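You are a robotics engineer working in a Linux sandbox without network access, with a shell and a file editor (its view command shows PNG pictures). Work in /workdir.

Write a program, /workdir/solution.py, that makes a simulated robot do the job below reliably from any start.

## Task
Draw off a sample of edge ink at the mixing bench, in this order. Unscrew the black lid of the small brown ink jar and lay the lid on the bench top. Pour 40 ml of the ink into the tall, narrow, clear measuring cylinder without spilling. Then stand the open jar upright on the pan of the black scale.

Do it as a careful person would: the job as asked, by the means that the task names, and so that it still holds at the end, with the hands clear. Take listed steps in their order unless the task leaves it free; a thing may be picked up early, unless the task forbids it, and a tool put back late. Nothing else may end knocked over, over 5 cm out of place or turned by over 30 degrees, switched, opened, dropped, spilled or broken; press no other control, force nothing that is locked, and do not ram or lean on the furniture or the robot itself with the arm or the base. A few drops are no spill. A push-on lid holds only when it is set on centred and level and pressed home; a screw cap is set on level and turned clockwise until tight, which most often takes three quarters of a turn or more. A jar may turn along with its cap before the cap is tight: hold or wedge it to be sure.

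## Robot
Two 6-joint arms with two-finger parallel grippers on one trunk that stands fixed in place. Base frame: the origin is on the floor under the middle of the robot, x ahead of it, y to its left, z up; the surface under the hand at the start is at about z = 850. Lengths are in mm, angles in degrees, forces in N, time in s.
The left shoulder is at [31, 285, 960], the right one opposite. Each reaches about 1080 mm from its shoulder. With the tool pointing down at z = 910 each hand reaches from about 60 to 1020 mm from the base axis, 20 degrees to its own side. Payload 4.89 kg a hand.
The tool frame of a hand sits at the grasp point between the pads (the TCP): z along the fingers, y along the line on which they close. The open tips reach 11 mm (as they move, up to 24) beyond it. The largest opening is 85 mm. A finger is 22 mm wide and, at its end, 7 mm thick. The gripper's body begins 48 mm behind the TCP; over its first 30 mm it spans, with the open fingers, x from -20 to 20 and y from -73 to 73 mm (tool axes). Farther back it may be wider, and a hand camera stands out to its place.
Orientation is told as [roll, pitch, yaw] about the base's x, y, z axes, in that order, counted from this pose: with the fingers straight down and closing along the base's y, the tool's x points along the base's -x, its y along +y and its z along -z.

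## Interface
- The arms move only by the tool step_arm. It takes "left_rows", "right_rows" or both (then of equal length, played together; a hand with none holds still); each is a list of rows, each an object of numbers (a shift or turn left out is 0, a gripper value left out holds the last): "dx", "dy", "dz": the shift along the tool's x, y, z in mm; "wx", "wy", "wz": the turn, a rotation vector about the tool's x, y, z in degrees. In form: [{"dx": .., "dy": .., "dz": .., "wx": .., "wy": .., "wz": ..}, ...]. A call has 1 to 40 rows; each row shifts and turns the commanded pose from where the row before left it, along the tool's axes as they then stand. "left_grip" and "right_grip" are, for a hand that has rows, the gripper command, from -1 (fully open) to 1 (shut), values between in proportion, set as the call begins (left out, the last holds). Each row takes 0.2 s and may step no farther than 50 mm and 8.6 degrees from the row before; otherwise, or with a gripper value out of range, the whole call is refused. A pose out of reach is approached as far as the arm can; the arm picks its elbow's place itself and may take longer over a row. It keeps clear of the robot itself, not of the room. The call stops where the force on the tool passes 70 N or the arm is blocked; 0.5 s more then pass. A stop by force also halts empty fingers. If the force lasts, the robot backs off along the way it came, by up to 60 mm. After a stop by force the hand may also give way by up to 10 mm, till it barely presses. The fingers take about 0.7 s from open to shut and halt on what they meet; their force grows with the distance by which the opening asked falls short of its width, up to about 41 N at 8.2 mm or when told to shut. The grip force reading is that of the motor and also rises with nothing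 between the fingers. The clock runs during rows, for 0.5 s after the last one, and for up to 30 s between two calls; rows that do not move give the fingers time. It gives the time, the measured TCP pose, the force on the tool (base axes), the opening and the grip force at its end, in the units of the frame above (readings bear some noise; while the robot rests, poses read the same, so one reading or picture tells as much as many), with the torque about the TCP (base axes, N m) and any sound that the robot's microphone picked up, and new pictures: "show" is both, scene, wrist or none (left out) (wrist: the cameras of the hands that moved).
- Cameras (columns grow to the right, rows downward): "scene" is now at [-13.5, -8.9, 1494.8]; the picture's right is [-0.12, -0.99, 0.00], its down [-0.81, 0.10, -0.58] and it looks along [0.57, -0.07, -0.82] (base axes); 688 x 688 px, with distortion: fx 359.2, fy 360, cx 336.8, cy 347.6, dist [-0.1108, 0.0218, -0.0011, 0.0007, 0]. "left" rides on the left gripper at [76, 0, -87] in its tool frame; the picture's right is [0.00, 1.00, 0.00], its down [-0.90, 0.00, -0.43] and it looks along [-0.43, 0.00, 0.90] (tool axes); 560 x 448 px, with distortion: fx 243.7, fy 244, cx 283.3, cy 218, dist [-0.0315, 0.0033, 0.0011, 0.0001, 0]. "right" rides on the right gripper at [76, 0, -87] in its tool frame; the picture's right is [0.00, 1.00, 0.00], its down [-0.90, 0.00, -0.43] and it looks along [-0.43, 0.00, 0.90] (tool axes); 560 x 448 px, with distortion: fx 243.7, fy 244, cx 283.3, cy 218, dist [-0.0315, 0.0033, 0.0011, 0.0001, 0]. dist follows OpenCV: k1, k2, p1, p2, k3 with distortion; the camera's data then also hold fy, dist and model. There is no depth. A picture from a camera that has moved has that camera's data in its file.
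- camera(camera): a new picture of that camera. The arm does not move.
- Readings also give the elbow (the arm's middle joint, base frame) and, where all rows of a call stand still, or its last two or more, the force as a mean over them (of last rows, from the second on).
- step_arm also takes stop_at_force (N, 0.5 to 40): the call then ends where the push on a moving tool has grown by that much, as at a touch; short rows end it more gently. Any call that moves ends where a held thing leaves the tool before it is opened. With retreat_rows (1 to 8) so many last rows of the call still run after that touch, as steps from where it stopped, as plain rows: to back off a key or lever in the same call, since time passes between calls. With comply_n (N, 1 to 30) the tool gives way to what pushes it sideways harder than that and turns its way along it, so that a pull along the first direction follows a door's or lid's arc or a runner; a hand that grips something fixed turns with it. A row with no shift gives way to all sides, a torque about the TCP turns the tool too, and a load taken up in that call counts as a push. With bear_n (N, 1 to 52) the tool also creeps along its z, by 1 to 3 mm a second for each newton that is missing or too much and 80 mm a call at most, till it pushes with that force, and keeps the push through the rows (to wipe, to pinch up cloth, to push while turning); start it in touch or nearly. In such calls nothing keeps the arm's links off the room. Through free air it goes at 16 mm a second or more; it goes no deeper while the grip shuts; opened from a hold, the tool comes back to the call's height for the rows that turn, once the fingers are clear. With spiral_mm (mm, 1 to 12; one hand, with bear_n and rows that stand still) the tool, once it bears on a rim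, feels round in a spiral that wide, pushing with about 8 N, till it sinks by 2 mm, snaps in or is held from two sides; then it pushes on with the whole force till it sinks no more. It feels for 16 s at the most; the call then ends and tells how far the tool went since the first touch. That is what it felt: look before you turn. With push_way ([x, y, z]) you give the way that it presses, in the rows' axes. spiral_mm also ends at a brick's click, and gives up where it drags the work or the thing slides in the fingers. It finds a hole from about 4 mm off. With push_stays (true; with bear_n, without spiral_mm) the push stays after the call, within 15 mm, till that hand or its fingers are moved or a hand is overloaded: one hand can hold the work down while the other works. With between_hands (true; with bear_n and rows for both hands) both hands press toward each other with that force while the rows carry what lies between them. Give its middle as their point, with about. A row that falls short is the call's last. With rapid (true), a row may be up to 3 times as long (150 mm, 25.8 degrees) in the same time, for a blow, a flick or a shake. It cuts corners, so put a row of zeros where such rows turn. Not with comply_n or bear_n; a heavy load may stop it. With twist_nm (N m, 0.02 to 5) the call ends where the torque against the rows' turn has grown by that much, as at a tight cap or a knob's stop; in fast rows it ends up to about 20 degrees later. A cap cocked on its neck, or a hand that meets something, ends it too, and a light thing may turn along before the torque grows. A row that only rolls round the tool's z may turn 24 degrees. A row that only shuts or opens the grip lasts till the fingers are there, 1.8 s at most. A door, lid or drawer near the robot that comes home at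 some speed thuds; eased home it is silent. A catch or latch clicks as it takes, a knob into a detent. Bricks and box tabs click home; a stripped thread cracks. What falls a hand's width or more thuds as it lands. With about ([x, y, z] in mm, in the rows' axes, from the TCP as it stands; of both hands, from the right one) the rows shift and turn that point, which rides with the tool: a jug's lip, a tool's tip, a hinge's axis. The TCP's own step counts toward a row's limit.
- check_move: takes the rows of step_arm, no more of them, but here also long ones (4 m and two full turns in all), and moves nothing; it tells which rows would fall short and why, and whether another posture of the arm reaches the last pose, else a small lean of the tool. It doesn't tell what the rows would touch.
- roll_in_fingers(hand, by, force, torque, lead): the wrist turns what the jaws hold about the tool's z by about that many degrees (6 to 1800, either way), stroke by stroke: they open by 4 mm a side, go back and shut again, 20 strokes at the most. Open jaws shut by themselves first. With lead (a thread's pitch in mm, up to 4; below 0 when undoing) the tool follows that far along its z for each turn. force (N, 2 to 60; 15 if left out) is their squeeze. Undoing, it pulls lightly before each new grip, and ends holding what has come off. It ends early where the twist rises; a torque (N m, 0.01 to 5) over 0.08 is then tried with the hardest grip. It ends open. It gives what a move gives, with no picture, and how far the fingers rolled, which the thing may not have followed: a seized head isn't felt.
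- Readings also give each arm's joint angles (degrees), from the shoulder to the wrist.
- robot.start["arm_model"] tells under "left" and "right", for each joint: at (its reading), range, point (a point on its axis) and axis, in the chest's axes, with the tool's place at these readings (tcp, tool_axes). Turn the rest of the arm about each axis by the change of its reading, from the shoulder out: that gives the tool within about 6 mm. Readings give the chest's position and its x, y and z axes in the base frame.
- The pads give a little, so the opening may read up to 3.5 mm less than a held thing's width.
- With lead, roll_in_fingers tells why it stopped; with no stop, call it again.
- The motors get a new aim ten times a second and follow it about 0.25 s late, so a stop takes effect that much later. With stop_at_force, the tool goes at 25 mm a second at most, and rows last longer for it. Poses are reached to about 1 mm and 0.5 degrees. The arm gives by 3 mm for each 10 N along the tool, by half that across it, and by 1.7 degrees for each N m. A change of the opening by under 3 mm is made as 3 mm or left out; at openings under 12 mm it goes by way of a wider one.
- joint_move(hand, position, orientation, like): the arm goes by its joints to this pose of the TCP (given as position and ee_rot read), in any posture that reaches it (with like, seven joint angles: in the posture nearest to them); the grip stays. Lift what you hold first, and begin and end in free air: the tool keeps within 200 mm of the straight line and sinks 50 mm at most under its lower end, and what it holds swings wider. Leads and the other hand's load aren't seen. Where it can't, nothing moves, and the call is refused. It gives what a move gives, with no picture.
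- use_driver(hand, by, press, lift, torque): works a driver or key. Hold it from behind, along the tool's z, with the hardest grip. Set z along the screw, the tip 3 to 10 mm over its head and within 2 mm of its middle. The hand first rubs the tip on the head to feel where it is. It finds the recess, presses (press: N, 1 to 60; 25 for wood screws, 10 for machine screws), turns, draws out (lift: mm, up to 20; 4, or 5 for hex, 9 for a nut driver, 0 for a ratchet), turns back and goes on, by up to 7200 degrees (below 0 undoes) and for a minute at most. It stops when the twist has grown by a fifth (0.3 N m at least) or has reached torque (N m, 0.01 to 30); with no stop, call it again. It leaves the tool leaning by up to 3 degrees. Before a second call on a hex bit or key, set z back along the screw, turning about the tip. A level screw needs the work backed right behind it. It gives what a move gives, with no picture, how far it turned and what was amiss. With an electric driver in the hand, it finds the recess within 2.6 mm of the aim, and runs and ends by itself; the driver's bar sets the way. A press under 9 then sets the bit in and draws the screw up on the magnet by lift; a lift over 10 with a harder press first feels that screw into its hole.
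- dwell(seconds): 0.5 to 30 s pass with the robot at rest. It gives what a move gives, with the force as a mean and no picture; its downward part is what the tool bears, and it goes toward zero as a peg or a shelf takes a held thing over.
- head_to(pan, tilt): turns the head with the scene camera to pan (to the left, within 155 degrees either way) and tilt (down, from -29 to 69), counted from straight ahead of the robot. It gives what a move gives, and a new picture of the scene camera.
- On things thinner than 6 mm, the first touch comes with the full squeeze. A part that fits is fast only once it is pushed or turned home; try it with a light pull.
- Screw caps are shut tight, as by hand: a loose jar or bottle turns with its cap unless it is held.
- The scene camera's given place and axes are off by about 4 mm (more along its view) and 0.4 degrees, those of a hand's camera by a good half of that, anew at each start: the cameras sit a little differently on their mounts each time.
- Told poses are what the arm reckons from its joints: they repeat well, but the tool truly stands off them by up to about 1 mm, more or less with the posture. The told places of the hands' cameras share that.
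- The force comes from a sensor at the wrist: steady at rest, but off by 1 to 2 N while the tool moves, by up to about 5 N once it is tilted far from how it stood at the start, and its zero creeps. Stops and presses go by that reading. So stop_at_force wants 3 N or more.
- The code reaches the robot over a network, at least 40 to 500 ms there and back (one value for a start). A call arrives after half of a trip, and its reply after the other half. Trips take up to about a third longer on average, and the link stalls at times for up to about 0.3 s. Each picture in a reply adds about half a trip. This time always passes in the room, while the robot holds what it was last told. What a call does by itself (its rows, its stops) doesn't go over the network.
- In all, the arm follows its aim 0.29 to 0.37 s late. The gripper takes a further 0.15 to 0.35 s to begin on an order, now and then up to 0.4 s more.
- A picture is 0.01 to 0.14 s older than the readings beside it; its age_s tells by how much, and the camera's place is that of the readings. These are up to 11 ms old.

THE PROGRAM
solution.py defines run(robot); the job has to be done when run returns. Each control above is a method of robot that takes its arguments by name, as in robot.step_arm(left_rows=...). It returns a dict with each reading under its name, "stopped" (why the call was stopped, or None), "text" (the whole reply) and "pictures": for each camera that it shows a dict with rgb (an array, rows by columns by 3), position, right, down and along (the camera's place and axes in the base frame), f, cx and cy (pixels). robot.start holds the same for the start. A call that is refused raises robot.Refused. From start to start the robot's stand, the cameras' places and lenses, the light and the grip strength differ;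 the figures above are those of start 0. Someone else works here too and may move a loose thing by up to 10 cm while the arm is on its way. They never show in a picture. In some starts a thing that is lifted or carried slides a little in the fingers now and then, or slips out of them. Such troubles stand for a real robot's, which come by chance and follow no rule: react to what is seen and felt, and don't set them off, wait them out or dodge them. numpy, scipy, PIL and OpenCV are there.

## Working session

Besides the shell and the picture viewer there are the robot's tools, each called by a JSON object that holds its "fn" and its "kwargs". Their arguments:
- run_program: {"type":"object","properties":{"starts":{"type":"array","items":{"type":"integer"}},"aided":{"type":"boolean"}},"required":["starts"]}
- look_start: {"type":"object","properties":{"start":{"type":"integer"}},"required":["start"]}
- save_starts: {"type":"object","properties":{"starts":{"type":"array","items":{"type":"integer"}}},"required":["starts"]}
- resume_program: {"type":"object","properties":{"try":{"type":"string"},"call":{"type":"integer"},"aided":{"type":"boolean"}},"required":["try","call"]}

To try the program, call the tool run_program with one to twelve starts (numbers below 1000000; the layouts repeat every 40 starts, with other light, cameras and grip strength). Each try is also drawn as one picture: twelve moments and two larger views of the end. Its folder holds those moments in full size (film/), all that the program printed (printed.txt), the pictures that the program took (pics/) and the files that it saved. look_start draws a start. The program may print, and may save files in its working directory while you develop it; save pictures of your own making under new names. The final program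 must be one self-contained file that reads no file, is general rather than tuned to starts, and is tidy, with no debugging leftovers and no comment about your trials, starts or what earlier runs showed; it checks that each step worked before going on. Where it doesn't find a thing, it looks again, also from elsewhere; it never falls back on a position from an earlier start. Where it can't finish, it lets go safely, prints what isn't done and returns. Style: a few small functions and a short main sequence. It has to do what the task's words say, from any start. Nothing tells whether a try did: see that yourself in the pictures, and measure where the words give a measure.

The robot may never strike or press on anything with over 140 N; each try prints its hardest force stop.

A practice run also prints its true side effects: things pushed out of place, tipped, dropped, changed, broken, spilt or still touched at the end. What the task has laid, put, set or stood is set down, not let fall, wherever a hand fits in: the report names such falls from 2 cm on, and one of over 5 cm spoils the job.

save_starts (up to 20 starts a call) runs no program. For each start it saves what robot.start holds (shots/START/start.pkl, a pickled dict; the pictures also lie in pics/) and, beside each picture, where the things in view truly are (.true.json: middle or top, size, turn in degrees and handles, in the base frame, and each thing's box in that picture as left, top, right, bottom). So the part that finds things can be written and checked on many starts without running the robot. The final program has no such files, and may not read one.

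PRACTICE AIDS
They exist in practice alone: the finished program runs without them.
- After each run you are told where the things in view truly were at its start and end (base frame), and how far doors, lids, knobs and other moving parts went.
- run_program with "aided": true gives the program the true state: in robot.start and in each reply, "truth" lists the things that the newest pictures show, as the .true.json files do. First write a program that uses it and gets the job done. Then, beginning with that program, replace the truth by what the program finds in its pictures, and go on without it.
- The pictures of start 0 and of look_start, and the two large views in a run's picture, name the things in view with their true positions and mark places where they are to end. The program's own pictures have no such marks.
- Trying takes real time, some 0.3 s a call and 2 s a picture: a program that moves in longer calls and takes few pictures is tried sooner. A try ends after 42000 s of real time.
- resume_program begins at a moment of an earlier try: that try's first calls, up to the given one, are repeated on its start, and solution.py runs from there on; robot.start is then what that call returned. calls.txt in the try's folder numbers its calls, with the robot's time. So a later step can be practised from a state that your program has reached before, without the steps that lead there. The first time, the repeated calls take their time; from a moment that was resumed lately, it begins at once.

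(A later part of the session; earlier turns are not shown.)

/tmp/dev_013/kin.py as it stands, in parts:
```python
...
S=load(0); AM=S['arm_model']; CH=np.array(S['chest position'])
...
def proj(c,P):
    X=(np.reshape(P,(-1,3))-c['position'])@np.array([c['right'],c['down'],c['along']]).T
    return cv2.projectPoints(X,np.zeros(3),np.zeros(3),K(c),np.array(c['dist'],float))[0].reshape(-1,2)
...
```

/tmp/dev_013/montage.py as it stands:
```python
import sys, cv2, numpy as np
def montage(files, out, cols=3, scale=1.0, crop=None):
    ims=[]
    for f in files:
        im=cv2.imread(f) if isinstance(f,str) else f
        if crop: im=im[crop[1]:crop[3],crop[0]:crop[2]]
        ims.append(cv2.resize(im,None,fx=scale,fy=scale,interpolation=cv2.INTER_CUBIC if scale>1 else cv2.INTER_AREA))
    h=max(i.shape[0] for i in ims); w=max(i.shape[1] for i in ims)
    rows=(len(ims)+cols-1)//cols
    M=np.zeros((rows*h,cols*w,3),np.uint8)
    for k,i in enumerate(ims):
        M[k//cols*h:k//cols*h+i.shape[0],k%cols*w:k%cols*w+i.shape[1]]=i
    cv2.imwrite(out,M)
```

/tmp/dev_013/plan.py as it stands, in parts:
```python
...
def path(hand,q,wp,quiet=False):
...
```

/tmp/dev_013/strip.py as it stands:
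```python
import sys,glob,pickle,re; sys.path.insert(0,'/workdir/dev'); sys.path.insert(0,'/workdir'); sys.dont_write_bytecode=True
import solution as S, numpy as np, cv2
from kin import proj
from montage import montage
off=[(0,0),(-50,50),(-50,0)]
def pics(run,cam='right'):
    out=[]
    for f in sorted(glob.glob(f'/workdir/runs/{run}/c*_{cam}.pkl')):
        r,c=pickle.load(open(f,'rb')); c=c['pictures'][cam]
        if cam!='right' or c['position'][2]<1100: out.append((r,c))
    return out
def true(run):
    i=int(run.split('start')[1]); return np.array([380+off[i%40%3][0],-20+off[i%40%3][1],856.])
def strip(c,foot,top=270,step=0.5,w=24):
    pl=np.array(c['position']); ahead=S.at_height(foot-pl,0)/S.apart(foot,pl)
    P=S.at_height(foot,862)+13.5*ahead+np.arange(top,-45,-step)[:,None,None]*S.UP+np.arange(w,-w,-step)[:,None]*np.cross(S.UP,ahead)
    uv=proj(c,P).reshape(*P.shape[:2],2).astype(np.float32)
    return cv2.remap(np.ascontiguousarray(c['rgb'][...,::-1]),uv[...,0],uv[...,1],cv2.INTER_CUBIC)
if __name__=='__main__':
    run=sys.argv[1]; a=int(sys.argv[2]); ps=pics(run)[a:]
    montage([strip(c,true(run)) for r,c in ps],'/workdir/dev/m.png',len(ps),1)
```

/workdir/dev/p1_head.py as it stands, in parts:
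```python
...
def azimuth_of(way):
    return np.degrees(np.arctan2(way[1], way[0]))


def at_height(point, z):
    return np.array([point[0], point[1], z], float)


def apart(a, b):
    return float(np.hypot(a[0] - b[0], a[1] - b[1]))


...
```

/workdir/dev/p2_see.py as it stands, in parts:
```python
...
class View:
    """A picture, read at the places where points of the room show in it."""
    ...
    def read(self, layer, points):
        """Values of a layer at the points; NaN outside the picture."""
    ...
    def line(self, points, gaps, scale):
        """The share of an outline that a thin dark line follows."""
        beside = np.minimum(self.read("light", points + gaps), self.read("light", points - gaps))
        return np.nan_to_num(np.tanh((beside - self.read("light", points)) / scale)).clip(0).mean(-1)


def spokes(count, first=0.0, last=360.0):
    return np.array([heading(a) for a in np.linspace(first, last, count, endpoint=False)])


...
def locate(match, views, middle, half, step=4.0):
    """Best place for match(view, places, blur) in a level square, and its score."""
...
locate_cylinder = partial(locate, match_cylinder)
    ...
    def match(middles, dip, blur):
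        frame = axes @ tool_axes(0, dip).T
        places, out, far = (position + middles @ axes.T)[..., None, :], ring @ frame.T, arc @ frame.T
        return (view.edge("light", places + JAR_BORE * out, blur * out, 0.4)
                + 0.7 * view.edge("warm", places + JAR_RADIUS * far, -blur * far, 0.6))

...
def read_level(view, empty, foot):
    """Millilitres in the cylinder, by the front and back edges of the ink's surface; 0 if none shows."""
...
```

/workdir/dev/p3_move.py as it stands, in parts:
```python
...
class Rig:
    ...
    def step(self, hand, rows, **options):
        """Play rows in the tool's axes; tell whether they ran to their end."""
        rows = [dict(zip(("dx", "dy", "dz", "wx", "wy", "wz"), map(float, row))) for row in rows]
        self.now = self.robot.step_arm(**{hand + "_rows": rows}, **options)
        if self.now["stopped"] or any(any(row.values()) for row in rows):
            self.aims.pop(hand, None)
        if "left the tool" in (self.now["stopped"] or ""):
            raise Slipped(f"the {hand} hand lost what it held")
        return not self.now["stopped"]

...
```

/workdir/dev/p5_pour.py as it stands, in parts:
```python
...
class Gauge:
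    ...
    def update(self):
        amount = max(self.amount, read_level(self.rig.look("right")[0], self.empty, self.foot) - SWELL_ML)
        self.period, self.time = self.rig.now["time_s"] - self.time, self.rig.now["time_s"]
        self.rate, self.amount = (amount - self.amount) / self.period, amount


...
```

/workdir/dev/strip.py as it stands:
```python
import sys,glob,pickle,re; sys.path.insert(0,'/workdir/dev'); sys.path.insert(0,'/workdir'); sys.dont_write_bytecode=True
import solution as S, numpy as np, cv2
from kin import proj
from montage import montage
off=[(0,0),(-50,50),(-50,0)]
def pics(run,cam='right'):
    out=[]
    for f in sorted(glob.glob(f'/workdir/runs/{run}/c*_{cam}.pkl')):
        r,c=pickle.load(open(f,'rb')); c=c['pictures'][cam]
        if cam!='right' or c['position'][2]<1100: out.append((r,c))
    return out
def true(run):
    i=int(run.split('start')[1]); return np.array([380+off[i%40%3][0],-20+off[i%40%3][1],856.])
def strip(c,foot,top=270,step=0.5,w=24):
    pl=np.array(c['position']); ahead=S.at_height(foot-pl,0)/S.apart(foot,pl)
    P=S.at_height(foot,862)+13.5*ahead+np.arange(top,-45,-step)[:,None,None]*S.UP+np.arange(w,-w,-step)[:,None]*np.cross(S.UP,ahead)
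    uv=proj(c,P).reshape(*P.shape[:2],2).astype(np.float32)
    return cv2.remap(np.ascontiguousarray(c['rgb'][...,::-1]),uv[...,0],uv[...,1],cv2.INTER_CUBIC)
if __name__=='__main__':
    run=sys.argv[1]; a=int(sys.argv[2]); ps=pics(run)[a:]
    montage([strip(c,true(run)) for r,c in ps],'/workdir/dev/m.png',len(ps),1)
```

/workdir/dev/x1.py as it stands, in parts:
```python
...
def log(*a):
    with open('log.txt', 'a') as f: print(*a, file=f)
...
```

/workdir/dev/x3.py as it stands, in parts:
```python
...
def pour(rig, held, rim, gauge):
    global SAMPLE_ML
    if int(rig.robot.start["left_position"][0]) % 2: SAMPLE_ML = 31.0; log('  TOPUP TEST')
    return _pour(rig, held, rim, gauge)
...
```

{"fn": "run_program", "kwargs": {"starts": [13,14,15,17,18,20,21,23]}}

```text
start 13: the program ran to its end; ended at 208 s after 130 calls; force stops 0; side effects: none; picture: runs/015_start13/film.png
truly, at the start (base frame, mm): edge ink jar middle [270.0, 230.0, 887.0], turned -90.0 degrees; measuring cylinder middle [330.0, 30.0, 975.0], turned 90.0 degrees; mixing scale pan top [740.0, -118.0, 868.0], turned -180.0 degrees; edge ink jar lid middle [270.0, 230.0, 921.0], turned -90.0 degrees; cement can middle [500.0, -100.0, 915.0], turned -90.0 degrees; latex beaker middle [450.0, 130.0, 915.0], turned -90.0 degrees
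truly, at the end (base frame, mm): edge ink jar middle [730.0, -122.0, 905.0], turned -72.0 degrees; measuring cylinder middle [330.0, 30.0, 975.0], turned 90.0 degrees; mixing scale pan top [740.0, -118.0, 868.0], turned -180.0 degrees; mixing scale tare button middle [685.0, -14.0, 869.0], slid to -0.0 (shut 0.0, open 2.0); mixing scale middle [740.0, -100.0, 859.0], turned -180.0 degrees; cement can middle [500.0, -100.0, 915.0], turned -90.0 degrees; latex beaker middle [450.0, 130.0, 915.0], turned -90.0 degrees; mixing cup middle [400.0, -350.0, 895.0], turned -90.0 degrees; edge ink jar lid middle [418.0, -220.0, 857.0], turned 172.0 degrees; stirring stick middle [270.0, -500.0, 854.0], turned 98.0 degrees
truly, parts that move: mixing scale tare button slides from 0 (shut) to 2 (open) mm: -0 at the start, -0 to -0 on the way, -0 at the end

start 14: the program ran to its end; ended at 178 s after 130 calls; force stops 0; side effects: none; picture: runs/015_start14/film.png
truly, at the start (base frame, mm): edge ink jar middle [270.0, 180.0, 887.0], turned -90.0 degrees; measuring cylinder middle [330.0, -20.0, 975.0], turned 90.0 degrees; mixing scale pan top [740.0, -168.0, 868.0], turned 180.0 degrees; edge ink jar lid middle [270.0, 180.0, 921.0], turned -90.0 degrees; cement can middle [500.0, -150.0, 915.0], turned -90.0 degrees
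truly, at the end (base frame, mm): edge ink jar middle [746.0, -164.0, 905.0], turned -75.0 degrees; measuring cylinder middle [330.0, -20.0, 975.0], turned 90.0 degrees; mixing scale pan top [740.0, -168.0, 868.0], turned -180.0 degrees; mixing scale tare button middle [685.0, -64.0, 869.0], slid to -0.0 (shut 0.0, open 2.0); mixing scale middle [740.0, -150.0, 859.0], turned -180.0 degrees; cement can middle [500.0, -150.0, 915.0], turned -90.0 degrees; latex beaker middle [450.0, 80.0, 915.0], turned -90.0 degrees; mixing cup middle [400.0, -400.0, 895.0], turned -90.0 degrees; edge ink jar lid middle [421.0, -269.0, 857.0], turned 170.0 degrees; stirring stick middle [270.0, -550.0, 854.0], turned 98.0 degrees
truly, parts that move: mixing scale tare button slides from 0 (shut) to 2 (open) mm: -0 at the start, -0 to -0 on the way, -0 at the end

start 15: the program ran to its end; ended at 220 s after 108 calls; force stops 0; side effects: none; picture: runs/015_start15/film.png
truly, at the start (base frame, mm): edge ink jar middle [320.0, 180.0, 887.0], turned -90.0 degrees; measuring cylinder middle [380.0, -20.0, 975.0], turned 90.0 degrees; mixing scale pan top [790.0, -168.0, 868.0], turned -180.0 degrees; edge ink jar lid middle [320.0, 180.0, 921.0], turned -90.0 degrees; cement can middle [550.0, -150.0, 915.0], turned -90.0 degrees
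truly, at the end (base frame, mm): edge ink jar middle [782.0, -161.0, 905.0], turned -73.0 degrees; measuring cylinder middle [380.0, -20.0, 975.0], turned 90.0 degrees; mixing scale pan top [790.0, -168.0, 868.0], turned -180.0 degrees; mixing scale tare button middle [735.0, -64.0, 869.0], slid to -0.0 (shut 0.0, open 2.0); mixing scale middle [790.0, -150.0, 859.0], turned -180.0 degrees; cement can middle [550.0, -150.0, 915.0], turned -90.0 degrees; latex beaker middle [500.0, 80.0, 915.0], turned -90.0 degrees; mixing cup middle [450.0, -400.0, 895.0], turned -90.0 degrees; edge ink jar lid middle [461.0, -259.0, 857.0], turned 172.0 degrees; stirring stick middle [320.0, -550.0, 854.0], turned 98.0 degrees
truly, parts that move: mixing scale tare button slides from 0 (shut) to 2 (open) mm: -0 at the start, -0 to -0 on the way, -0 at the end

start 17: the program ran to its end; ended at 220 s after 118 calls; force stops 0; side effects: none; picture: runs/015_start17/film.png
truly, at the start (base frame, mm): edge ink jar middle [270.0, 180.0, 887.0], turned -90.0 degrees; measuring cylinder middle [330.0, -20.0, 975.0], turned 90.0 degrees; mixing scale pan top [740.0, -168.0, 868.0], turned 180.0 degrees; cement can middle [500.0, -150.0, 915.0], turned -90.0 degrees; latex beaker middle [450.0, 80.0, 915.0], turned -90.0 degrees
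truly, at the end (base frame, mm): edge ink jar middle [738.0, -172.0, 905.0], turned -79.0 degrees; measuring cylinder middle [330.0, -20.0, 975.0], turned 90.0 degrees; mixing scale pan top [740.0, -168.0, 868.0], turned 180.0 degrees; mixing scale tare button middle [685.0, -64.0, 869.0], slid to -0.0 (shut 0.0, open 2.0); mixing scale middle [740.0, -150.0, 859.0], turned 180.0 degrees; cement can middle [500.0, -150.0, 915.0], turned -90.0 degrees; latex beaker middle [450.0, 80.0, 915.0], turned -90.0 degrees; mixing cup middle [400.0, -400.0, 895.0], turned -90.0 degrees; edge ink jar lid middle [419.0, -266.0, 857.0], turned 169.0 degrees; stirring stick middle [270.0, -550.0, 854.0], turned 98.0 degrees
truly, parts that move: mixing scale tare button slides from 0 (shut) to 2 (open) mm: -0 at the start, -0 to -0 on the way, -0 at the end

start 18: the program ran to its end; ended at 208 s after 109 calls; force stops 0; side effects: none; picture: runs/015_start18/film.png
truly, at the start (base frame, mm): edge ink jar middle [320.0, 180.0, 887.0], turned -90.0 degrees; measuring cylinder middle [380.0, -20.0, 975.0], turned 90.0 degrees; mixing scale pan top [790.0, -168.0, 868.0], turned 180.0 degrees; edge ink jar lid middle [320.0, 180.0, 921.0], turned -90.0 degrees; cement can middle [550.0, -150.0, 915.0], turned -90.0 degrees; latex beaker middle [500.0, 80.0, 915.0], turned -90.0 degrees
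truly, at the end (base frame, mm): edge ink jar middle [786.0, -160.0, 905.0], turned -76.0 degrees; measuring cylinder middle [380.0, -20.0, 975.0], turned 90.0 degrees; mixing scale pan top [790.0, -168.0, 868.0], turned -180.0 degrees; mixing scale tare button middle [735.0, -64.0, 869.0], slid to -0.0 (shut 0.0, open 2.0); mixing scale middle [790.0, -150.0, 859.0], turned -180.0 degrees; cement can middle [550.0, -150.0, 915.0], turned -90.0 degrees; latex beaker middle [500.0, 80.0, 915.0], turned -90.0 degrees; mixing cup middle [450.0, -400.0, 895.0], turned -90.0 degrees; edge ink jar lid middle [470.0, -263.0, 857.0], turned 170.0 degrees; stirring stick middle [320.0, -550.0, 854.0], turned 98.0 degrees
truly, parts that move: mixing scale tare button slides from 0 (shut) to 2 (open) mm: -0 at the start, -0 to -0 on the way, -0 at the end

start 20: the program ran to its end; ended at 200 s after 156 calls; force stops 0; side effects: none; picture: runs/015_start20/film.png
truly, at the start (base frame, mm): edge ink jar middle [270.0, 180.0, 887.0], turned -90.0 degrees; measuring cylinder middle [330.0, -20.0, 975.0], turned 90.0 degrees; mixing scale pan top [740.0, -168.0, 868.0], turned -180.0 degrees; edge ink jar lid middle [270.0, 180.0, 921.0], turned -90.0 degrees
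truly, at the end (base frame, mm): edge ink jar middle [736.0, -160.0, 905.0], turned -78.0 degrees; measuring cylinder middle [330.0, -20.0, 975.0], turned 90.0 degrees; mixing scale pan top [740.0, -168.0, 868.0], turned -180.0 degrees; mixing scale tare button middle [685.0, -64.0, 869.0], slid to -0.0 (shut 0.0, open 2.0); mixing scale middle [740.0, -150.0, 859.0], turned -180.0 degrees; cement can middle [500.0, -150.0, 915.0], turned -90.0 degrees; latex beaker middle [450.0, 80.0, 915.0], turned -90.0 degrees; mixing cup middle [400.0, -400.0, 895.0], turned -90.0 degrees; edge ink jar lid middle [420.0, -248.0, 857.0], turned 168.0 degrees; stirring stick middle [270.0, -550.0, 854.0], turned 98.0 degrees
truly, parts that move: mixing scale tare button slides from 0 (shut) to 2 (open) mm: -0 at the start, -0 to -0 on the way, -0 at the end

start 21: the program ran to its end; ended at 208 s after 125 calls; force stops 0; side effects: none; picture: runs/015_start21/film.png
truly, at the start (base frame, mm): edge ink jar middle [270.0, 230.0, 887.0], turned -90.0 degrees; measuring cylinder middle [330.0, 30.0, 975.0], turned 90.0 degrees; mixing scale pan top [740.0, -118.0, 868.0], turned -180.0 degrees; cement can middle [500.0, -100.0, 915.0], turned -90.0 degrees; latex beaker middle [450.0, 130.0, 915.0], turned -90.0 degrees
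truly, at the end (base frame, mm): edge ink jar middle [735.0, -113.0, 905.0], turned -71.0 degrees; measuring cylinder middle [330.0, 30.0, 975.0], turned 90.0 degrees; mixing scale pan top [740.0, -118.0, 868.0], turned -180.0 degrees; mixing scale tare button middle [685.0, -14.0, 869.0], slid to -0.0 (shut 0.0, open 2.0); mixing scale middle [740.0, -100.0, 859.0], turned -180.0 degrees; cement can middle [500.0, -100.0, 915.0], turned -90.0 degrees; latex beaker middle [450.0, 130.0, 915.0], turned -90.0 degrees; mixing cup middle [400.0, -350.0, 895.0], turned -90.0 degrees; edge ink jar lid middle [419.0, -210.0, 857.0], turned 169.0 degrees; stirring stick middle [270.0, -500.0, 854.0], turned 98.0 degrees
truly, parts that move: mixing scale tare button slides from 0 (shut) to 2 (open) mm: -0 at the start, -0 to -0 on the way, -0 at the end

start 23: the program ran to its end; ended at 188 s after 115 calls; force stops 0; side effects: none; picture: runs/015_start23/film.png
truly, at the start (base frame, mm): edge ink jar middle [270.0, 180.0, 887.0], turned -90.0 degrees; measuring cylinder middle [330.0, -20.0, 975.0], turned 90.0 degrees; mixing scale pan top [740.0, -168.0, 868.0], turned 180.0 degrees; cement can middle [500.0, -150.0, 915.0], turned -90.0 degrees; edge ink jar lid middle [270.0, 180.0, 921.0], turned -90.0 degrees
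truly, at the end (base frame, mm): edge ink jar middle [736.0, -164.0, 905.0], turned -75.0 degrees; measuring cylinder middle [330.0, -20.0, 975.0], turned 90.0 degrees; mixing scale pan top [740.0, -168.0, 868.0], turned 180.0 degrees; mixing scale tare button middle [685.0, -64.0, 869.0], slid to -0.0 (shut 0.0, open 2.0); mixing scale middle [740.0, -150.0, 859.0], turned 180.0 degrees; cement can middle [500.0, -150.0, 915.0], turned -90.0 degrees; latex beaker middle [450.0, 80.0, 915.0], turned -90.0 degrees; mixing cup middle [400.0, -400.0, 895.0], turned -90.0 degrees; edge ink jar lid middle [418.0, -262.0, 857.0], turned 171.0 degrees; stirring stick middle [270.0, -550.0, 854.0], turned 98.0 degrees
truly, parts that move: mixing scale tare button slides from 0 (shut) to 2 (open) mm: -0 at the start, -0 to -0 on the way, -0 at the end
```

```bash
cd /workdir; cat > dev/rep.py <<'E'
import sys; sys.path.insert(0,'/workdir/dev')
from strip import *
import os
def foot_of(run):
    L=[l for l in open(f'/workdir/runs/{run}/log.txt') if 'locate cylinder' in l]
    p=np.array(re.findall(r'-?\d+\.\d*',L[-1])[:3],float)
    return min((np.array([380+a,-20+b,856.]) for a,b in off),key=lambda q:S.apart(p,q))
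if __name__=='__main__':
  ims=[];ms=[]
  for run in sys.argv[1:]:
    out=[];t0=None
    for l in open(f'/workdir/runs/{run}/log.txt'):
        w=l.split()
        if w[0]=='TILT': a,t=w[1],float(w[2])
        if w[0]=='LEVEL':
            if float(w[1])>0: t0=t0 or t; out.append(f'{a}:{float(w[1]):.1f}')
        if w[0]=='TOPUP': out.append('TOPUP')
        if 'left the tool' in l: out.append('SLIP')
    ps=pics(run); f=foot_of(run); e=S.View(ps[0][1]); ff=S.locate_cylinder([e],f,12.)[0]
    print(run,' '.join(out),'| final',S.read_level(S.View(ps[-1][1]),e,ff),'dur',round(t-t0))
    im=strip(ps[-1][1],f,top=270,step=.5,w=45); ims.append(im)
    r,c=pics(run,'left')[-1]; p=np.array(r['left_position'])
    P=np.array([p[0]+50,p[1]-150,868.])+[12,104,0]+np.arange(45,-45,-.5)[None,:,None]*[1,0,0]+np.arange(-30,30,.5)[:,None,None]*[0,1,0]
    uv=proj(c,P).reshape(*P.shape[:2],2).astype(np.float32)
    m=cv2.remap(np.ascontiguousarray(c['rgb'][...,::-1]),uv[...,0],uv[...,1],cv2.INTER_CUBIC); cv2.putText(m,run.replace('_start',':'),(2,14),0,.5,(0,0,255),1)
    ims[-1]=np.vstack([im,m])
  montage(ims,'/workdir/dev/m.png',len(ims),min(1,7.5/len(ims)))
E
python3 dev/rep.py 015_start{13,14,15,17,18,20,21,23}
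```

```text
015_start13 TOPUP 60.0:4.8 61.4:7.5 62.7:9.2 64.0:12.8 64.9:16.5 65.5:20.0 66.0:23.0 66.6:25.2 67.2:27.0 67.8:29.0 68.4:31.0 69.0:33.5 54.0:35.5 54.0:35.5 69.6:35.5 70.7:37.5 71.3:39.0 71.9:40.8 72.4:42.5 57.4:44.2 57.4:41.2 | final 41.75 dur 35
015_start14 TOPUP 67.5:4.8 67.5:14.5 67.9:20.0 68.3:22.8 68.7:26.8 69.1:28.0 69.5:30.0 69.8:31.5 70.2:33.2 55.2:35.0 55.2:35.0 70.7:35.0 71.6:35.5 72.0:37.0 72.4:38.5 72.8:40.2 73.1:41.5 73.5:42.5 58.5:44.0 58.5:44.0 | final 41.75 dur 24
015_start15 60.0:5.0 60.0:16.2 60.8:20.2 62.5:24.0 63.7:29.8 64.5:34.0 65.3:37.2 66.1:40.0 66.9:42.8 51.9:45.8 51.9:42.8 | final 42.75 dur 26
015_start17 60.0:4.2 61.7:6.0 63.6:8.0 65.4:12.5 67.1:18.5 68.2:24.2 69.0:28.2 69.8:31.0 70.5:34.0 71.3:36.8 72.0:39.8 72.8:41.0 73.5:43.8 58.5:45.5 58.5:45.5 | final 45.5 dur 32
015_start18 60.0:10.8 61.5:15.2 63.2:20.5 64.2:25.0 64.9:29.5 65.6:32.5 66.3:36.2 67.1:39.0 67.8:41.8 52.8:43.2 52.8:43.5 | final 43.5 dur 23
015_start20 TOPUP 67.5:4.2 67.5:9.8 67.9:14.5 68.4:17.5 68.8:18.8 69.4:21.0 69.8:22.8 70.2:24.5 70.7:26.5 71.1:28.0 71.5:29.2 72.0:30.5 72.4:31.2 72.8:33.2 57.8:34.5 57.8:34.5 73.3:34.8 74.3:34.2 74.8:33.0 59.8:32.5 59.8:32.5 75.3:32.2 76.3:35.5 76.7:36.2 77.1:37.2 77.6:38.5 78.0:39.5 78.4:40.5 78.9:41.8 79.3:43.0 64.3:44.0 64.3:43.5 | final 41.25 dur 40
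015_start21 TOPUP 60.0:5.8 61.5:8.0 62.9:11.5 63.9:16.2 64.5:19.5 65.2:23.2 65.7:25.5 66.4:28.2 67.0:30.2 67.6:32.0 68.2:33.8 53.2:36.0 53.2:36.2 68.9:36.2 69.9:38.2 70.5:40.5 71.1:42.2 56.1:44.5 56.1:41.5 | final 41.75 dur 34
015_start23 60.0:4.0 60.0:14.0 60.5:19.2 61.0:23.8 61.5:27.2 62.0:29.2 62.6:31.8 63.1:33.5 63.6:35.8 64.1:37.8 64.7:39.0 65.2:41.0 65.7:42.5 50.7:44.5 50.7:44.5 | final 42.75 dur 22
```

View /workdir/dev/m.png

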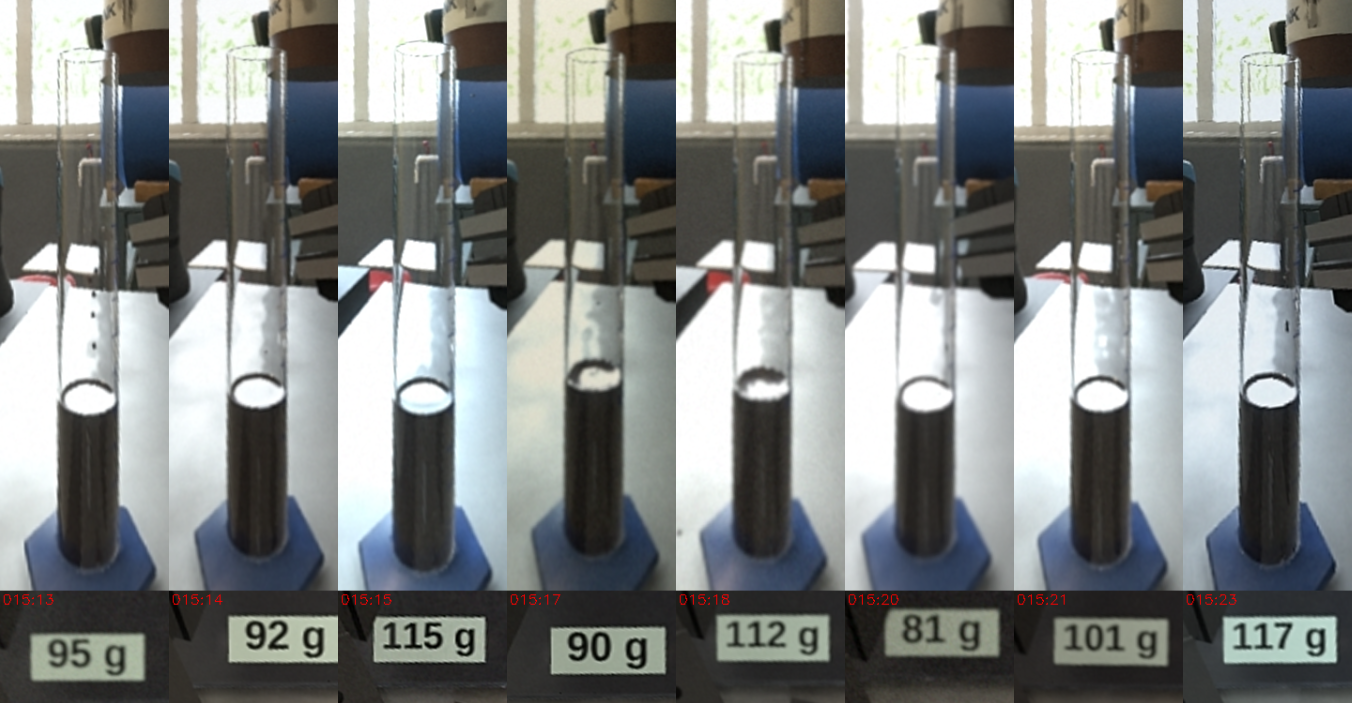

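```bash
cd /workdir
cat > dev/t13.py <<'E'
import sys; sys.path.insert(0,'/workdir/dev')
from rep import *
ims=[]
for run,k in (('015_start15',0),('015_start15',-1),('015_start23',0),('015_start23',-1),('015_start13',0),('015_start13',-1)):
    c=pics(run)[k][1]; foot=foot_of(run); pl=np.array(c['position']); ahead=S.at_height(foot-pl,0)/S.apart(foot,pl)
    P=S.at_height(foot,862)+np.arange(125,-15,-1/6)[:,None,None]*S.UP+np.arange(17,-21,-1/6)[:,None]*np.cross(S.UP,ahead)
    uv=proj(c,P).reshape(*P.shape[:2],2).astype(np.float32)
    im=cv2.remap(np.ascontiguousarray(c['rgb'][...,::-1]),uv[...,0],uv[...,1],cv2.INTER_LANCZOS4)
    for ml in range(0,71,10): y=int((125-ml*1.746)*6); cv2.line(im,(im.shape[1]-12,y),(im.shape[1],y),(0,0,255),1)
    ims.append(im)
montage(ims,'/workdir/dev/m.png',6,1)
E
python3 dev/t13.py
```

```text
(no output)
```

View /workdir/dev/m.png

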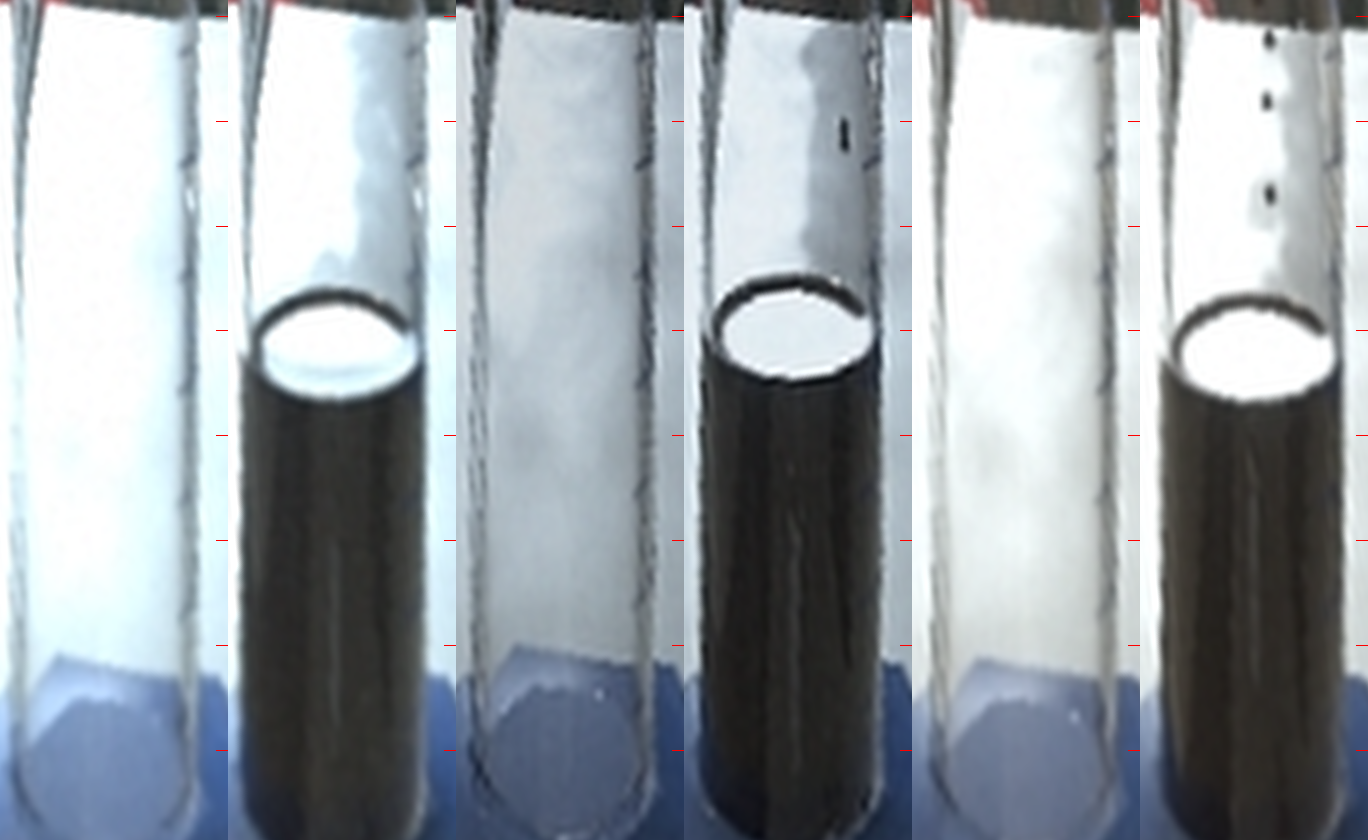

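```bash
cd /workdir; cat > dev/t13.py <<'E'
import sys; sys.path.insert(0,'/workdir/dev')
from rep import *
np.set_printoptions(precision=1, suppress=True, linewidth=220)
M={'013_start7':37,'013_start1':64,'013_start2':51,'013_start9':72,'013_start11':47,'013_start6':70}
M.update({f'015_start{s}':m for s,m in zip((13,14,15,17,18,20,21,23),(56,55,57,57,55,55,57,57))})
for run,m in M.items():
    ps=pics(run); f=foot_of(run); e=S.View(ps[0][1]); v=S.View(ps[-1][1]); ff=S.locate_cylinder([e],f,12.)[0]
    fac=S.azimuth_of(f-v.place); out=S.spokes(15,fac+180-56,fac+180+64)
    def mb(view,P,blur):
        P=P+13.5*out; l=lambda q:e.read('light',q)-v.read('light',q)
        return np.tanh((l(P-blur*out)-l(P+blur*out))/.5).mean(-1)
    fb=S.locate(mb,[v],S.at_height(f,862),12,3.)[0]
    print(run,m,'foot',(ff-f)[:2],'bottom',(fb-f)[:2],'read: foot',S.read_level(v,e,ff),'bottom',S.read_level(v,e,fb),'true',S.read_level(v,e,f))
E
python3 dev/t13.py; grep "locate cyl" runs/015_start15/log.txt
```

```text
013_start7 37 foot [ 1.7 -3. ] bottom [0.  0.2] read: foot 29.75 bottom 28.25 true 28.25
013_start1 64 foot [ 1.  -6.7] bottom [-0.8 -3. ] read: foot 47.0 bottom 45.75 true 44.75
013_start2 51 foot [ 4. -6.] bottom [ 2.5 -3.2] read: foot 41.0 bottom 40.0 true 39.0
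013_start9 72 foot [ 0.  -1.7] bottom [-1.5  2.2] read: foot 52.5 bottom 51.25 true 52.0
013_start11 47 foot [ 2.3 -8. ] bottom [ 0.2 -4.2] read: foot 33.0 bottom 31.5 true 29.75
013_start6 70 foot [-0.7 -3.3] bottom [-2.5  0.5] read: foot 51.25 bottom 50.0 true 50.25
015_start13 56 foot [ 3.7 -7.3] bottom [ 1.8 -3.5] read: foot 41.75 bottom 40.5 true 39.0
015_start14 55 foot [ 2.7 -1.7] bottom [1.  1.8] read: foot 41.75 bottom 40.5 true 41.0
015_start15 57 foot [ 2.3 -8.7] bottom [ 0.8 -4.8] read: foot 42.75 bottom 41.25 true 39.5
015_start17 57 foot [ 1.3 -1. ] bottom [-0.2  2.5] read: foot 45.5 bottom 44.25 true 45.0
015_start18 55 foot [ 1.7 -2.7] bottom [0.  0.8] read: foot 43.5 bottom 42.25 true 42.5
015_start20 55 foot [-1.3 -3.7] bottom [-3.   0.8] read: foot 41.25 bottom 39.5 true 40.0
015_start21 57 foot [ 2.3 -4.7] bottom [ 0.5 -1. ] read: foot 41.75 bottom 40.5 true 40.0
015_start23 57 foot [ 2. -5.] bottom [ 0.  -1.2] read: foot 42.75 bottom 41.5 true 41.0
  locate cylinder [377. -17. 856.] 0.7
  locate cylinder [381.3 -23.3 856. ] 0.76
  locate cylinder [381. -23. 856.] 0.74
```

```bash
cd /workdir; python3 - <<'E'
import glob,re,numpy as np,collections
sc=collections.defaultdict(list); z=[]; zl=[]
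for f in sorted(glob.glob('/workdir/runs/01[2345]_start*/log.txt')):
    n=collections.Counter()
    for l in open(f):
        m=re.match(r'# \d+ [\d.]+ s ([rl]) \[([^\]]*)\].*w ([\d.]+) (.*)',l)
        if m and 'stopped' in m[4]:
            p=[float(x) for x in m[2].split(',')]
            if m[1]=='r' and p[2]<900: z.append(p[2])
            elif m[1]=='l' and p[0]>600: zl.append(p[2])
            else: print(f[14:25],l[:170].strip())
        m=re.match(r'\s+locate ([a-z ]+) \[.*\] ([-\d.]+)',l)
        if m and ('014' in f or '015' in f): n[m[1]]+=1; sc[m[1],n[m[1]]].append(float(m[2]))
        m=re.match(r'\s+(rim|held) \[.*\] ([-\d.]+)',l)
        if m and '015' in f: sc[m[1]].append(float(m[2]))
print('lid touch',np.round(sorted(z),1)); print('jar touch',np.round(sorted(zl)))
for k,v in sc.items(): print(k,len(v),min(v),np.median(v),max(v))
E
```

```text
lid touch []
jar touch []
('jar', 1) 20 0.52 0.62 0.85
('cylinder', 1) 20 0.62 0.75 0.8
('scale', 1) 20 0.46 0.58 0.67
('jar', 2) 20 0.79 0.875 0.91
('jar', 3) 20 0.75 0.83 0.89
('jar', 4) 20 0.74 0.8 0.85
('cylinder', 2) 20 0.76 0.8 0.83
('laid lid', 1) 20 0.86 0.88 0.9
('cylinder', 3) 20 0.74 0.79 0.81
('scale', 2) 19 0.63 0.67 0.71
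('jar', 5) 20 0.45 0.6 0.75
held 58 0.9 1.065 1.22
rim 8 0.76 0.825 0.87
```

View /workdir/runs/015_start17/film.png

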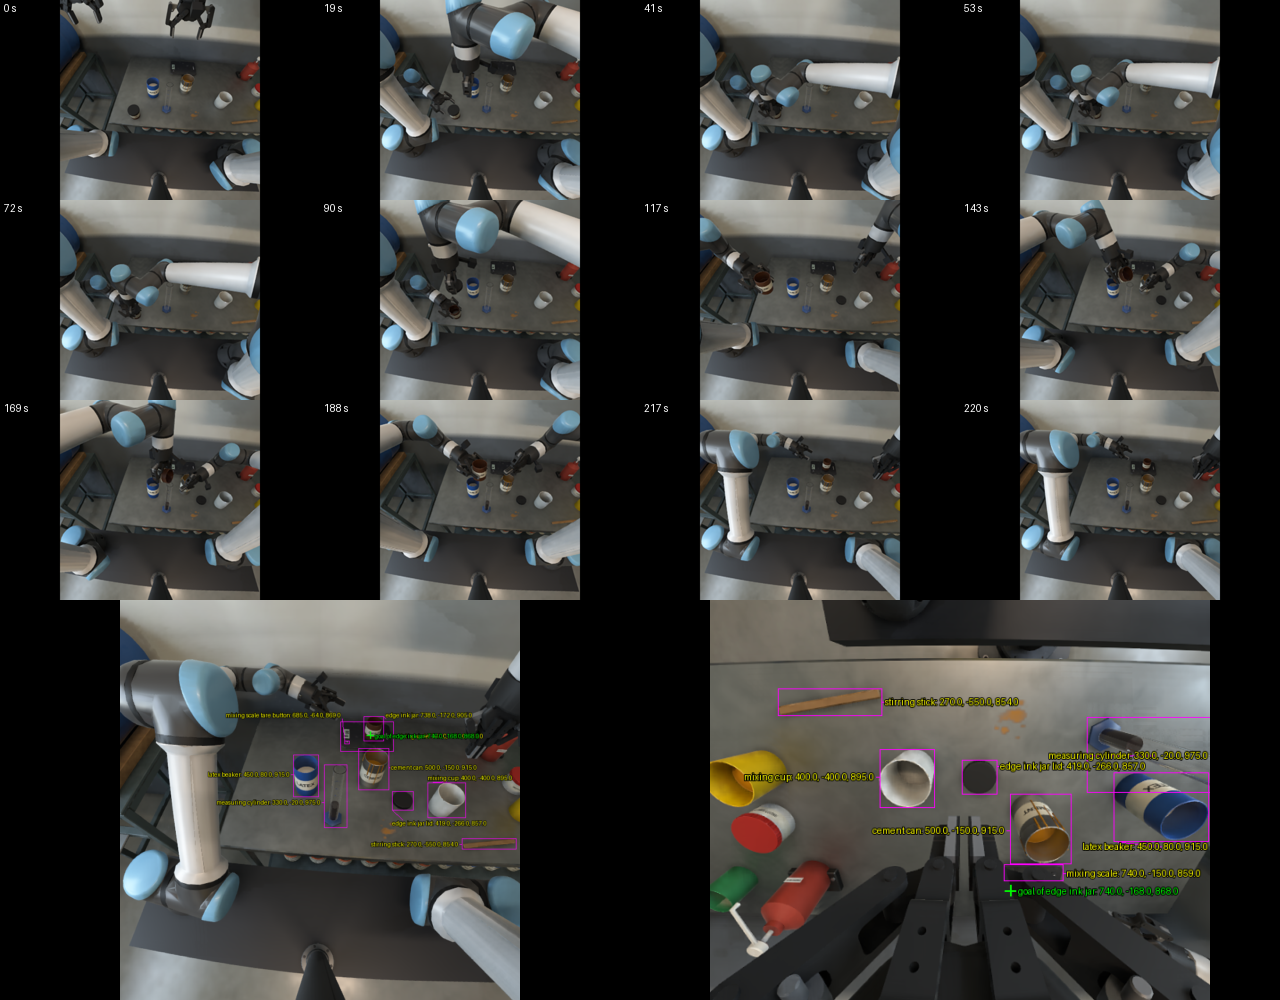

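```bash
cd /workdir; python3 - <<'E'
import glob,re,numpy as np,collections
z=[]; zl=[]
for f in sorted(glob.glob('/workdir/runs/01[2345]_start*/log.txt')):
    for l in open(f):
        m=re.match(r'# \d+ [\d.]+ (?:s )?([rl]) \[([^\]]*)\].* w ([\d.]+) (.*)',l)
        if m and m[4].strip():
            p=[float(x) for x in m[2].split(',')]
            if m[1]=='r' and p[2]<900: z.append(p[2]); ex=l
            elif m[1]=='l' and p[0]>600: zl.append(p[2])
            else: print(f[14:25],l[:210].strip())
print(ex if z else '', 'lid touch',np.round(sorted(z),1)); print('jar touch',np.round(sorted(zl)))
E
grep -n "stop" runs/015_start17/log.txt | cut -c1-220; grep -B2 -A1 "laid lid" runs/015_start17/log.txt | cut -c1-200;  grep -B5 "laid lid" runs/015_start17/log.txt | head -3 | cut -c1-200
```

```text
013_start11 # 19 42.7 s r [272.6, 173.1, 934.1] [-0.1, 0.0, 99.8] F [3.0, -0.5, -0.5] w 71.2 stopped in row 1 (right hand): the force on the tool changed by as much as was a
013_start11 # 47 105.4 s l [269.4, 173.7, 1064.7] [0.1, 74.1, 60.1] F [-4.8, -1.1, 0.5] w 12.3 stopped in row 21 (left hand): the held thing left the tool; the commanded pose
013_start6/ # 19 45.9 s r [322.0, 173.6, 934.2] [0.2, 0.0, 99.8] F [0.6, 0.4, -1.2] w 71.2 stopped in row 3 (right hand): the force on the tool changed by as much as was a
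013_start6/ # 26 58.3 s r [321.2, 174.0, 935.3] [0.0, 0.1, 100.1] F [-0.1, 0.2, -1.1] w 70.8 stopped in row 3 (right hand): the force on the tool changed by as much as was a
014_start13 # 19 45.7 s r [299.2, 198.4, 934.5] [0.0, -0.2, 99.8] F [1.8, 0.1, -1.2] w 71.3 stopped in row 4 (right hand): the force on the tool changed by as much as was a
014_start13 # 26 57.8 s r [298.7, 199.2, 936.0] [-0.1, -0.1, 100.0] F [0.4, 0.5, -0.9] w 70.3 stopped in row 4 (right hand): the force on the tool changed by as much as was a
014_start17 # 19 47.3 s r [272.4, 173.5, 933.7] [0.1, -0.2, 100.2] F [1.0, 0.3, -0.3] w 71.1 stopped in row 3 (right hand): the force on the tool changed by as much as was a
014_start17 # 26 59.7 s r [272.3, 174.2, 934.5] [0.2, 0.1, 100.0] F [0.1, 0.2, -0.7] w 70.8 stopped in row 3 (right hand): the force on the tool changed by as much as was a
014_start18 # 31 69.0 s r [323.1, 173.0, 935.5] [0.0, 0.0, 100.1] F [0.9, 0.6, -0.9] w 71.0 stopped in row 3 (right hand): the force on the tool changed by as much as was a
014_start19 # 19 43.1 s r [298.2, 198.1, 934.7] [0.2, -0.3, 99.8] F [1.4, 0.3, -1.7] w 71.3 stopped in row 3 (right hand): the force on the tool changed by as much as was a
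014_start19 # 32 64.7 s r [297.8, 199.5, 936.5] [-0.1, -0.2, 99.8] F [-0.7, 2.1, -1.4] w 70.4 stopped in row 4 (right hand): the force on the tool changed by as much as was a
014_start20 # 19 41.0 s r [271.0, 171.4, 935.8] [0.0, -0.3, 100.0] F [0.9, 0.5, -2.2] w 71.1 stopped in row 4 (right hand): the force on the tool changed by as much as was a
014_start20 # 26 51.5 s r [270.0, 172.3, 936.1] [0.0, -0.2, 99.9] F [-0.1, 0.3, -2.3] w 70.8 stopped in row 3 (right hand): the force on the tool changed by as much as was a
014_start22 # 19 46.4 s r [270.6, 170.9, 934.9] [-0.1, 0.0, 99.9] F [2.8, -0.6, -2.3] w 71.0 stopped in row 3 (right hand): the force on the tool changed by as much as was a
014_start22 # 32 71.1 s r [270.3, 173.0, 937.2] [-0.3, -0.1, 99.8] F [0.3, -0.5, -1.8] w 70.4 stopped in row 3 (right hand): the force on the tool changed by as much as was a
014_start24 # 24 47.0 s r [270.8, 171.0, 934.9] [-0.2, -0.2, 100.0] F [3.4, -0.8, -0.3] w 71.1 stopped in row 2 (right hand): the force on the tool changed by as much as was a
014_start24 # 31 58.4 s r [270.2, 171.7, 937.0] [0.0, -0.3, 100.1] F [-0.3, 3.4, -1.1] w 70.8 stopped in row 3 (right hand): the force on the tool changed by as much as was a
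014_start24 # 38 69.6 s r [270.3, 171.8, 935.5] [0.0, -0.3, 100.2] F [-1.4, 0.8, 0.9] w 70.8 stopped in row 2 (right hand): the force on the tool changed by as much as was a
014_start24 # 72 149.8 s l [265.6, 168.4, 885.4] [1.8, 73.5, 61.9] F [-2.1, -1.6, 1.2] w 62.7 stopped in row 15 (left hand): the force on the tool changed by as much as was a
015_start13 # 31 66.8 s r [300.4, 200.4, 935.1] [0.0, 0.0, 99.8] F [2.7, 1.2, -1.5] w 70.8 stopped in row 1 (right hand): the force on the tool changed by as much as was a
015_start15 # 25 61.1 s r [323.2, 173.4, 934.3] [0.0, -0.1, 100.4] F [0.5, 0.5, -0.7] w 70.4 stopped in row 3 (right hand): the force on the tool changed by as much as was a
015_start17 # 25 58.9 s r [273.3, 173.6, 934.5] [0.3, -0.2, 100.1] F [0.2, 0.2, -0.5] w 70.8 stopped in row 3 (right hand): the force on the tool changed by as much as was a
015_start20 # 19 40.2 s r [270.7, 171.7, 934.9] [-0.2, -0.4, 99.8] F [2.1, -0.2, -1.4] w 71.1 stopped in row 3 (right hand): the force on the tool changed by as much as was a
015_start20 # 26 50.9 s r [270.4, 172.3, 936.5] [0.0, -0.4, 100.0] F [-0.6, 2.4, -0.9] w 70.8 stopped in row 4 (right hand): the force on the tool changed by as much as was a
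# 41 94.4 s r [417.4, -262.3, 868.7] [0.0, -0.2, 40.0] F [0.6, 0.8, 0.8] w 70.4 stopped in row 15 (right hand): the force on the tool changed by as much as was  
 lid touch [866.3 866.5 866.5 866.5 866.5 866.5 866.5 866.6 866.6 866.6 866.7 866.8
 866.8 866.8 866.9 866.9 866.9 866.9 867.  867.3 867.5 867.7 868.4 868.7
 868.7 869. ]
jar touch [902. 902. 902. 903. 903. 903. 903. 903. 903. 904. 904. 904. 904. 904.
 904. 904. 905. 906. 908. 909. 909. 913. 913. 916. 919.]
28:# 25 58.9 s r [273.3, 173.6, 934.5] [0.3, -0.2, 100.1] F [0.2, 0.2, -0.5] w 70.8 stopped in row 3 (right hand): the force on the tool changed by as much as was a 
45:# 42 102.3 s r [418.7, -266.0, 866.5] [0.3, -0.1, 39.8] F [0.4, -0.2, 0.6] w 70.3 stopped in row 15 (right hand): the force on the tool changed by as much as was  
134:# 110 209.6 s l [736.9, -177.6, 908.6] [-0.2, 71.1, 75.0] F [-4.6, 5.5, -1.0] w 61.9 stopped in row 14 (left hand): the force on the tool changed by as much as was a 
# 43 104.2 s r [418.7, -266.0, 866.5] [0.3, -0.1, 39.8] F [0.4, -0.3, 0.8] w 85.1  
# 44 107.2 s r [417.7, -265.4, 1154.7] [0.3, -0.2, 39.8] F [0.2, 0.3, 0.3] w 85.1  
  locate laid lid [ 418.3 -265.3  864. ] 0.87
  held [ 38.5  -2.8 -18.6  16.5] 1.05
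# 40 94.0 s r [417.9, -267.1, 1153.3] [0.3, -0.1, 39.8] F [0.2, 0.2, 0.5] w 70.3  
# 41 98.4 s r [418.5, -266.0, 891.5] [0.3, -0.1, 39.8] F [0.0, -0.1, 0.4] w 70.3  
# 42 102.3 s r [418.7, -266.0, 866.5] [0.3, -0.1, 39.8] F [0.4, -0.2, 0.6] w 70.3 stopped in row 15 (right hand): the force on the tool changed by as much as was  
```

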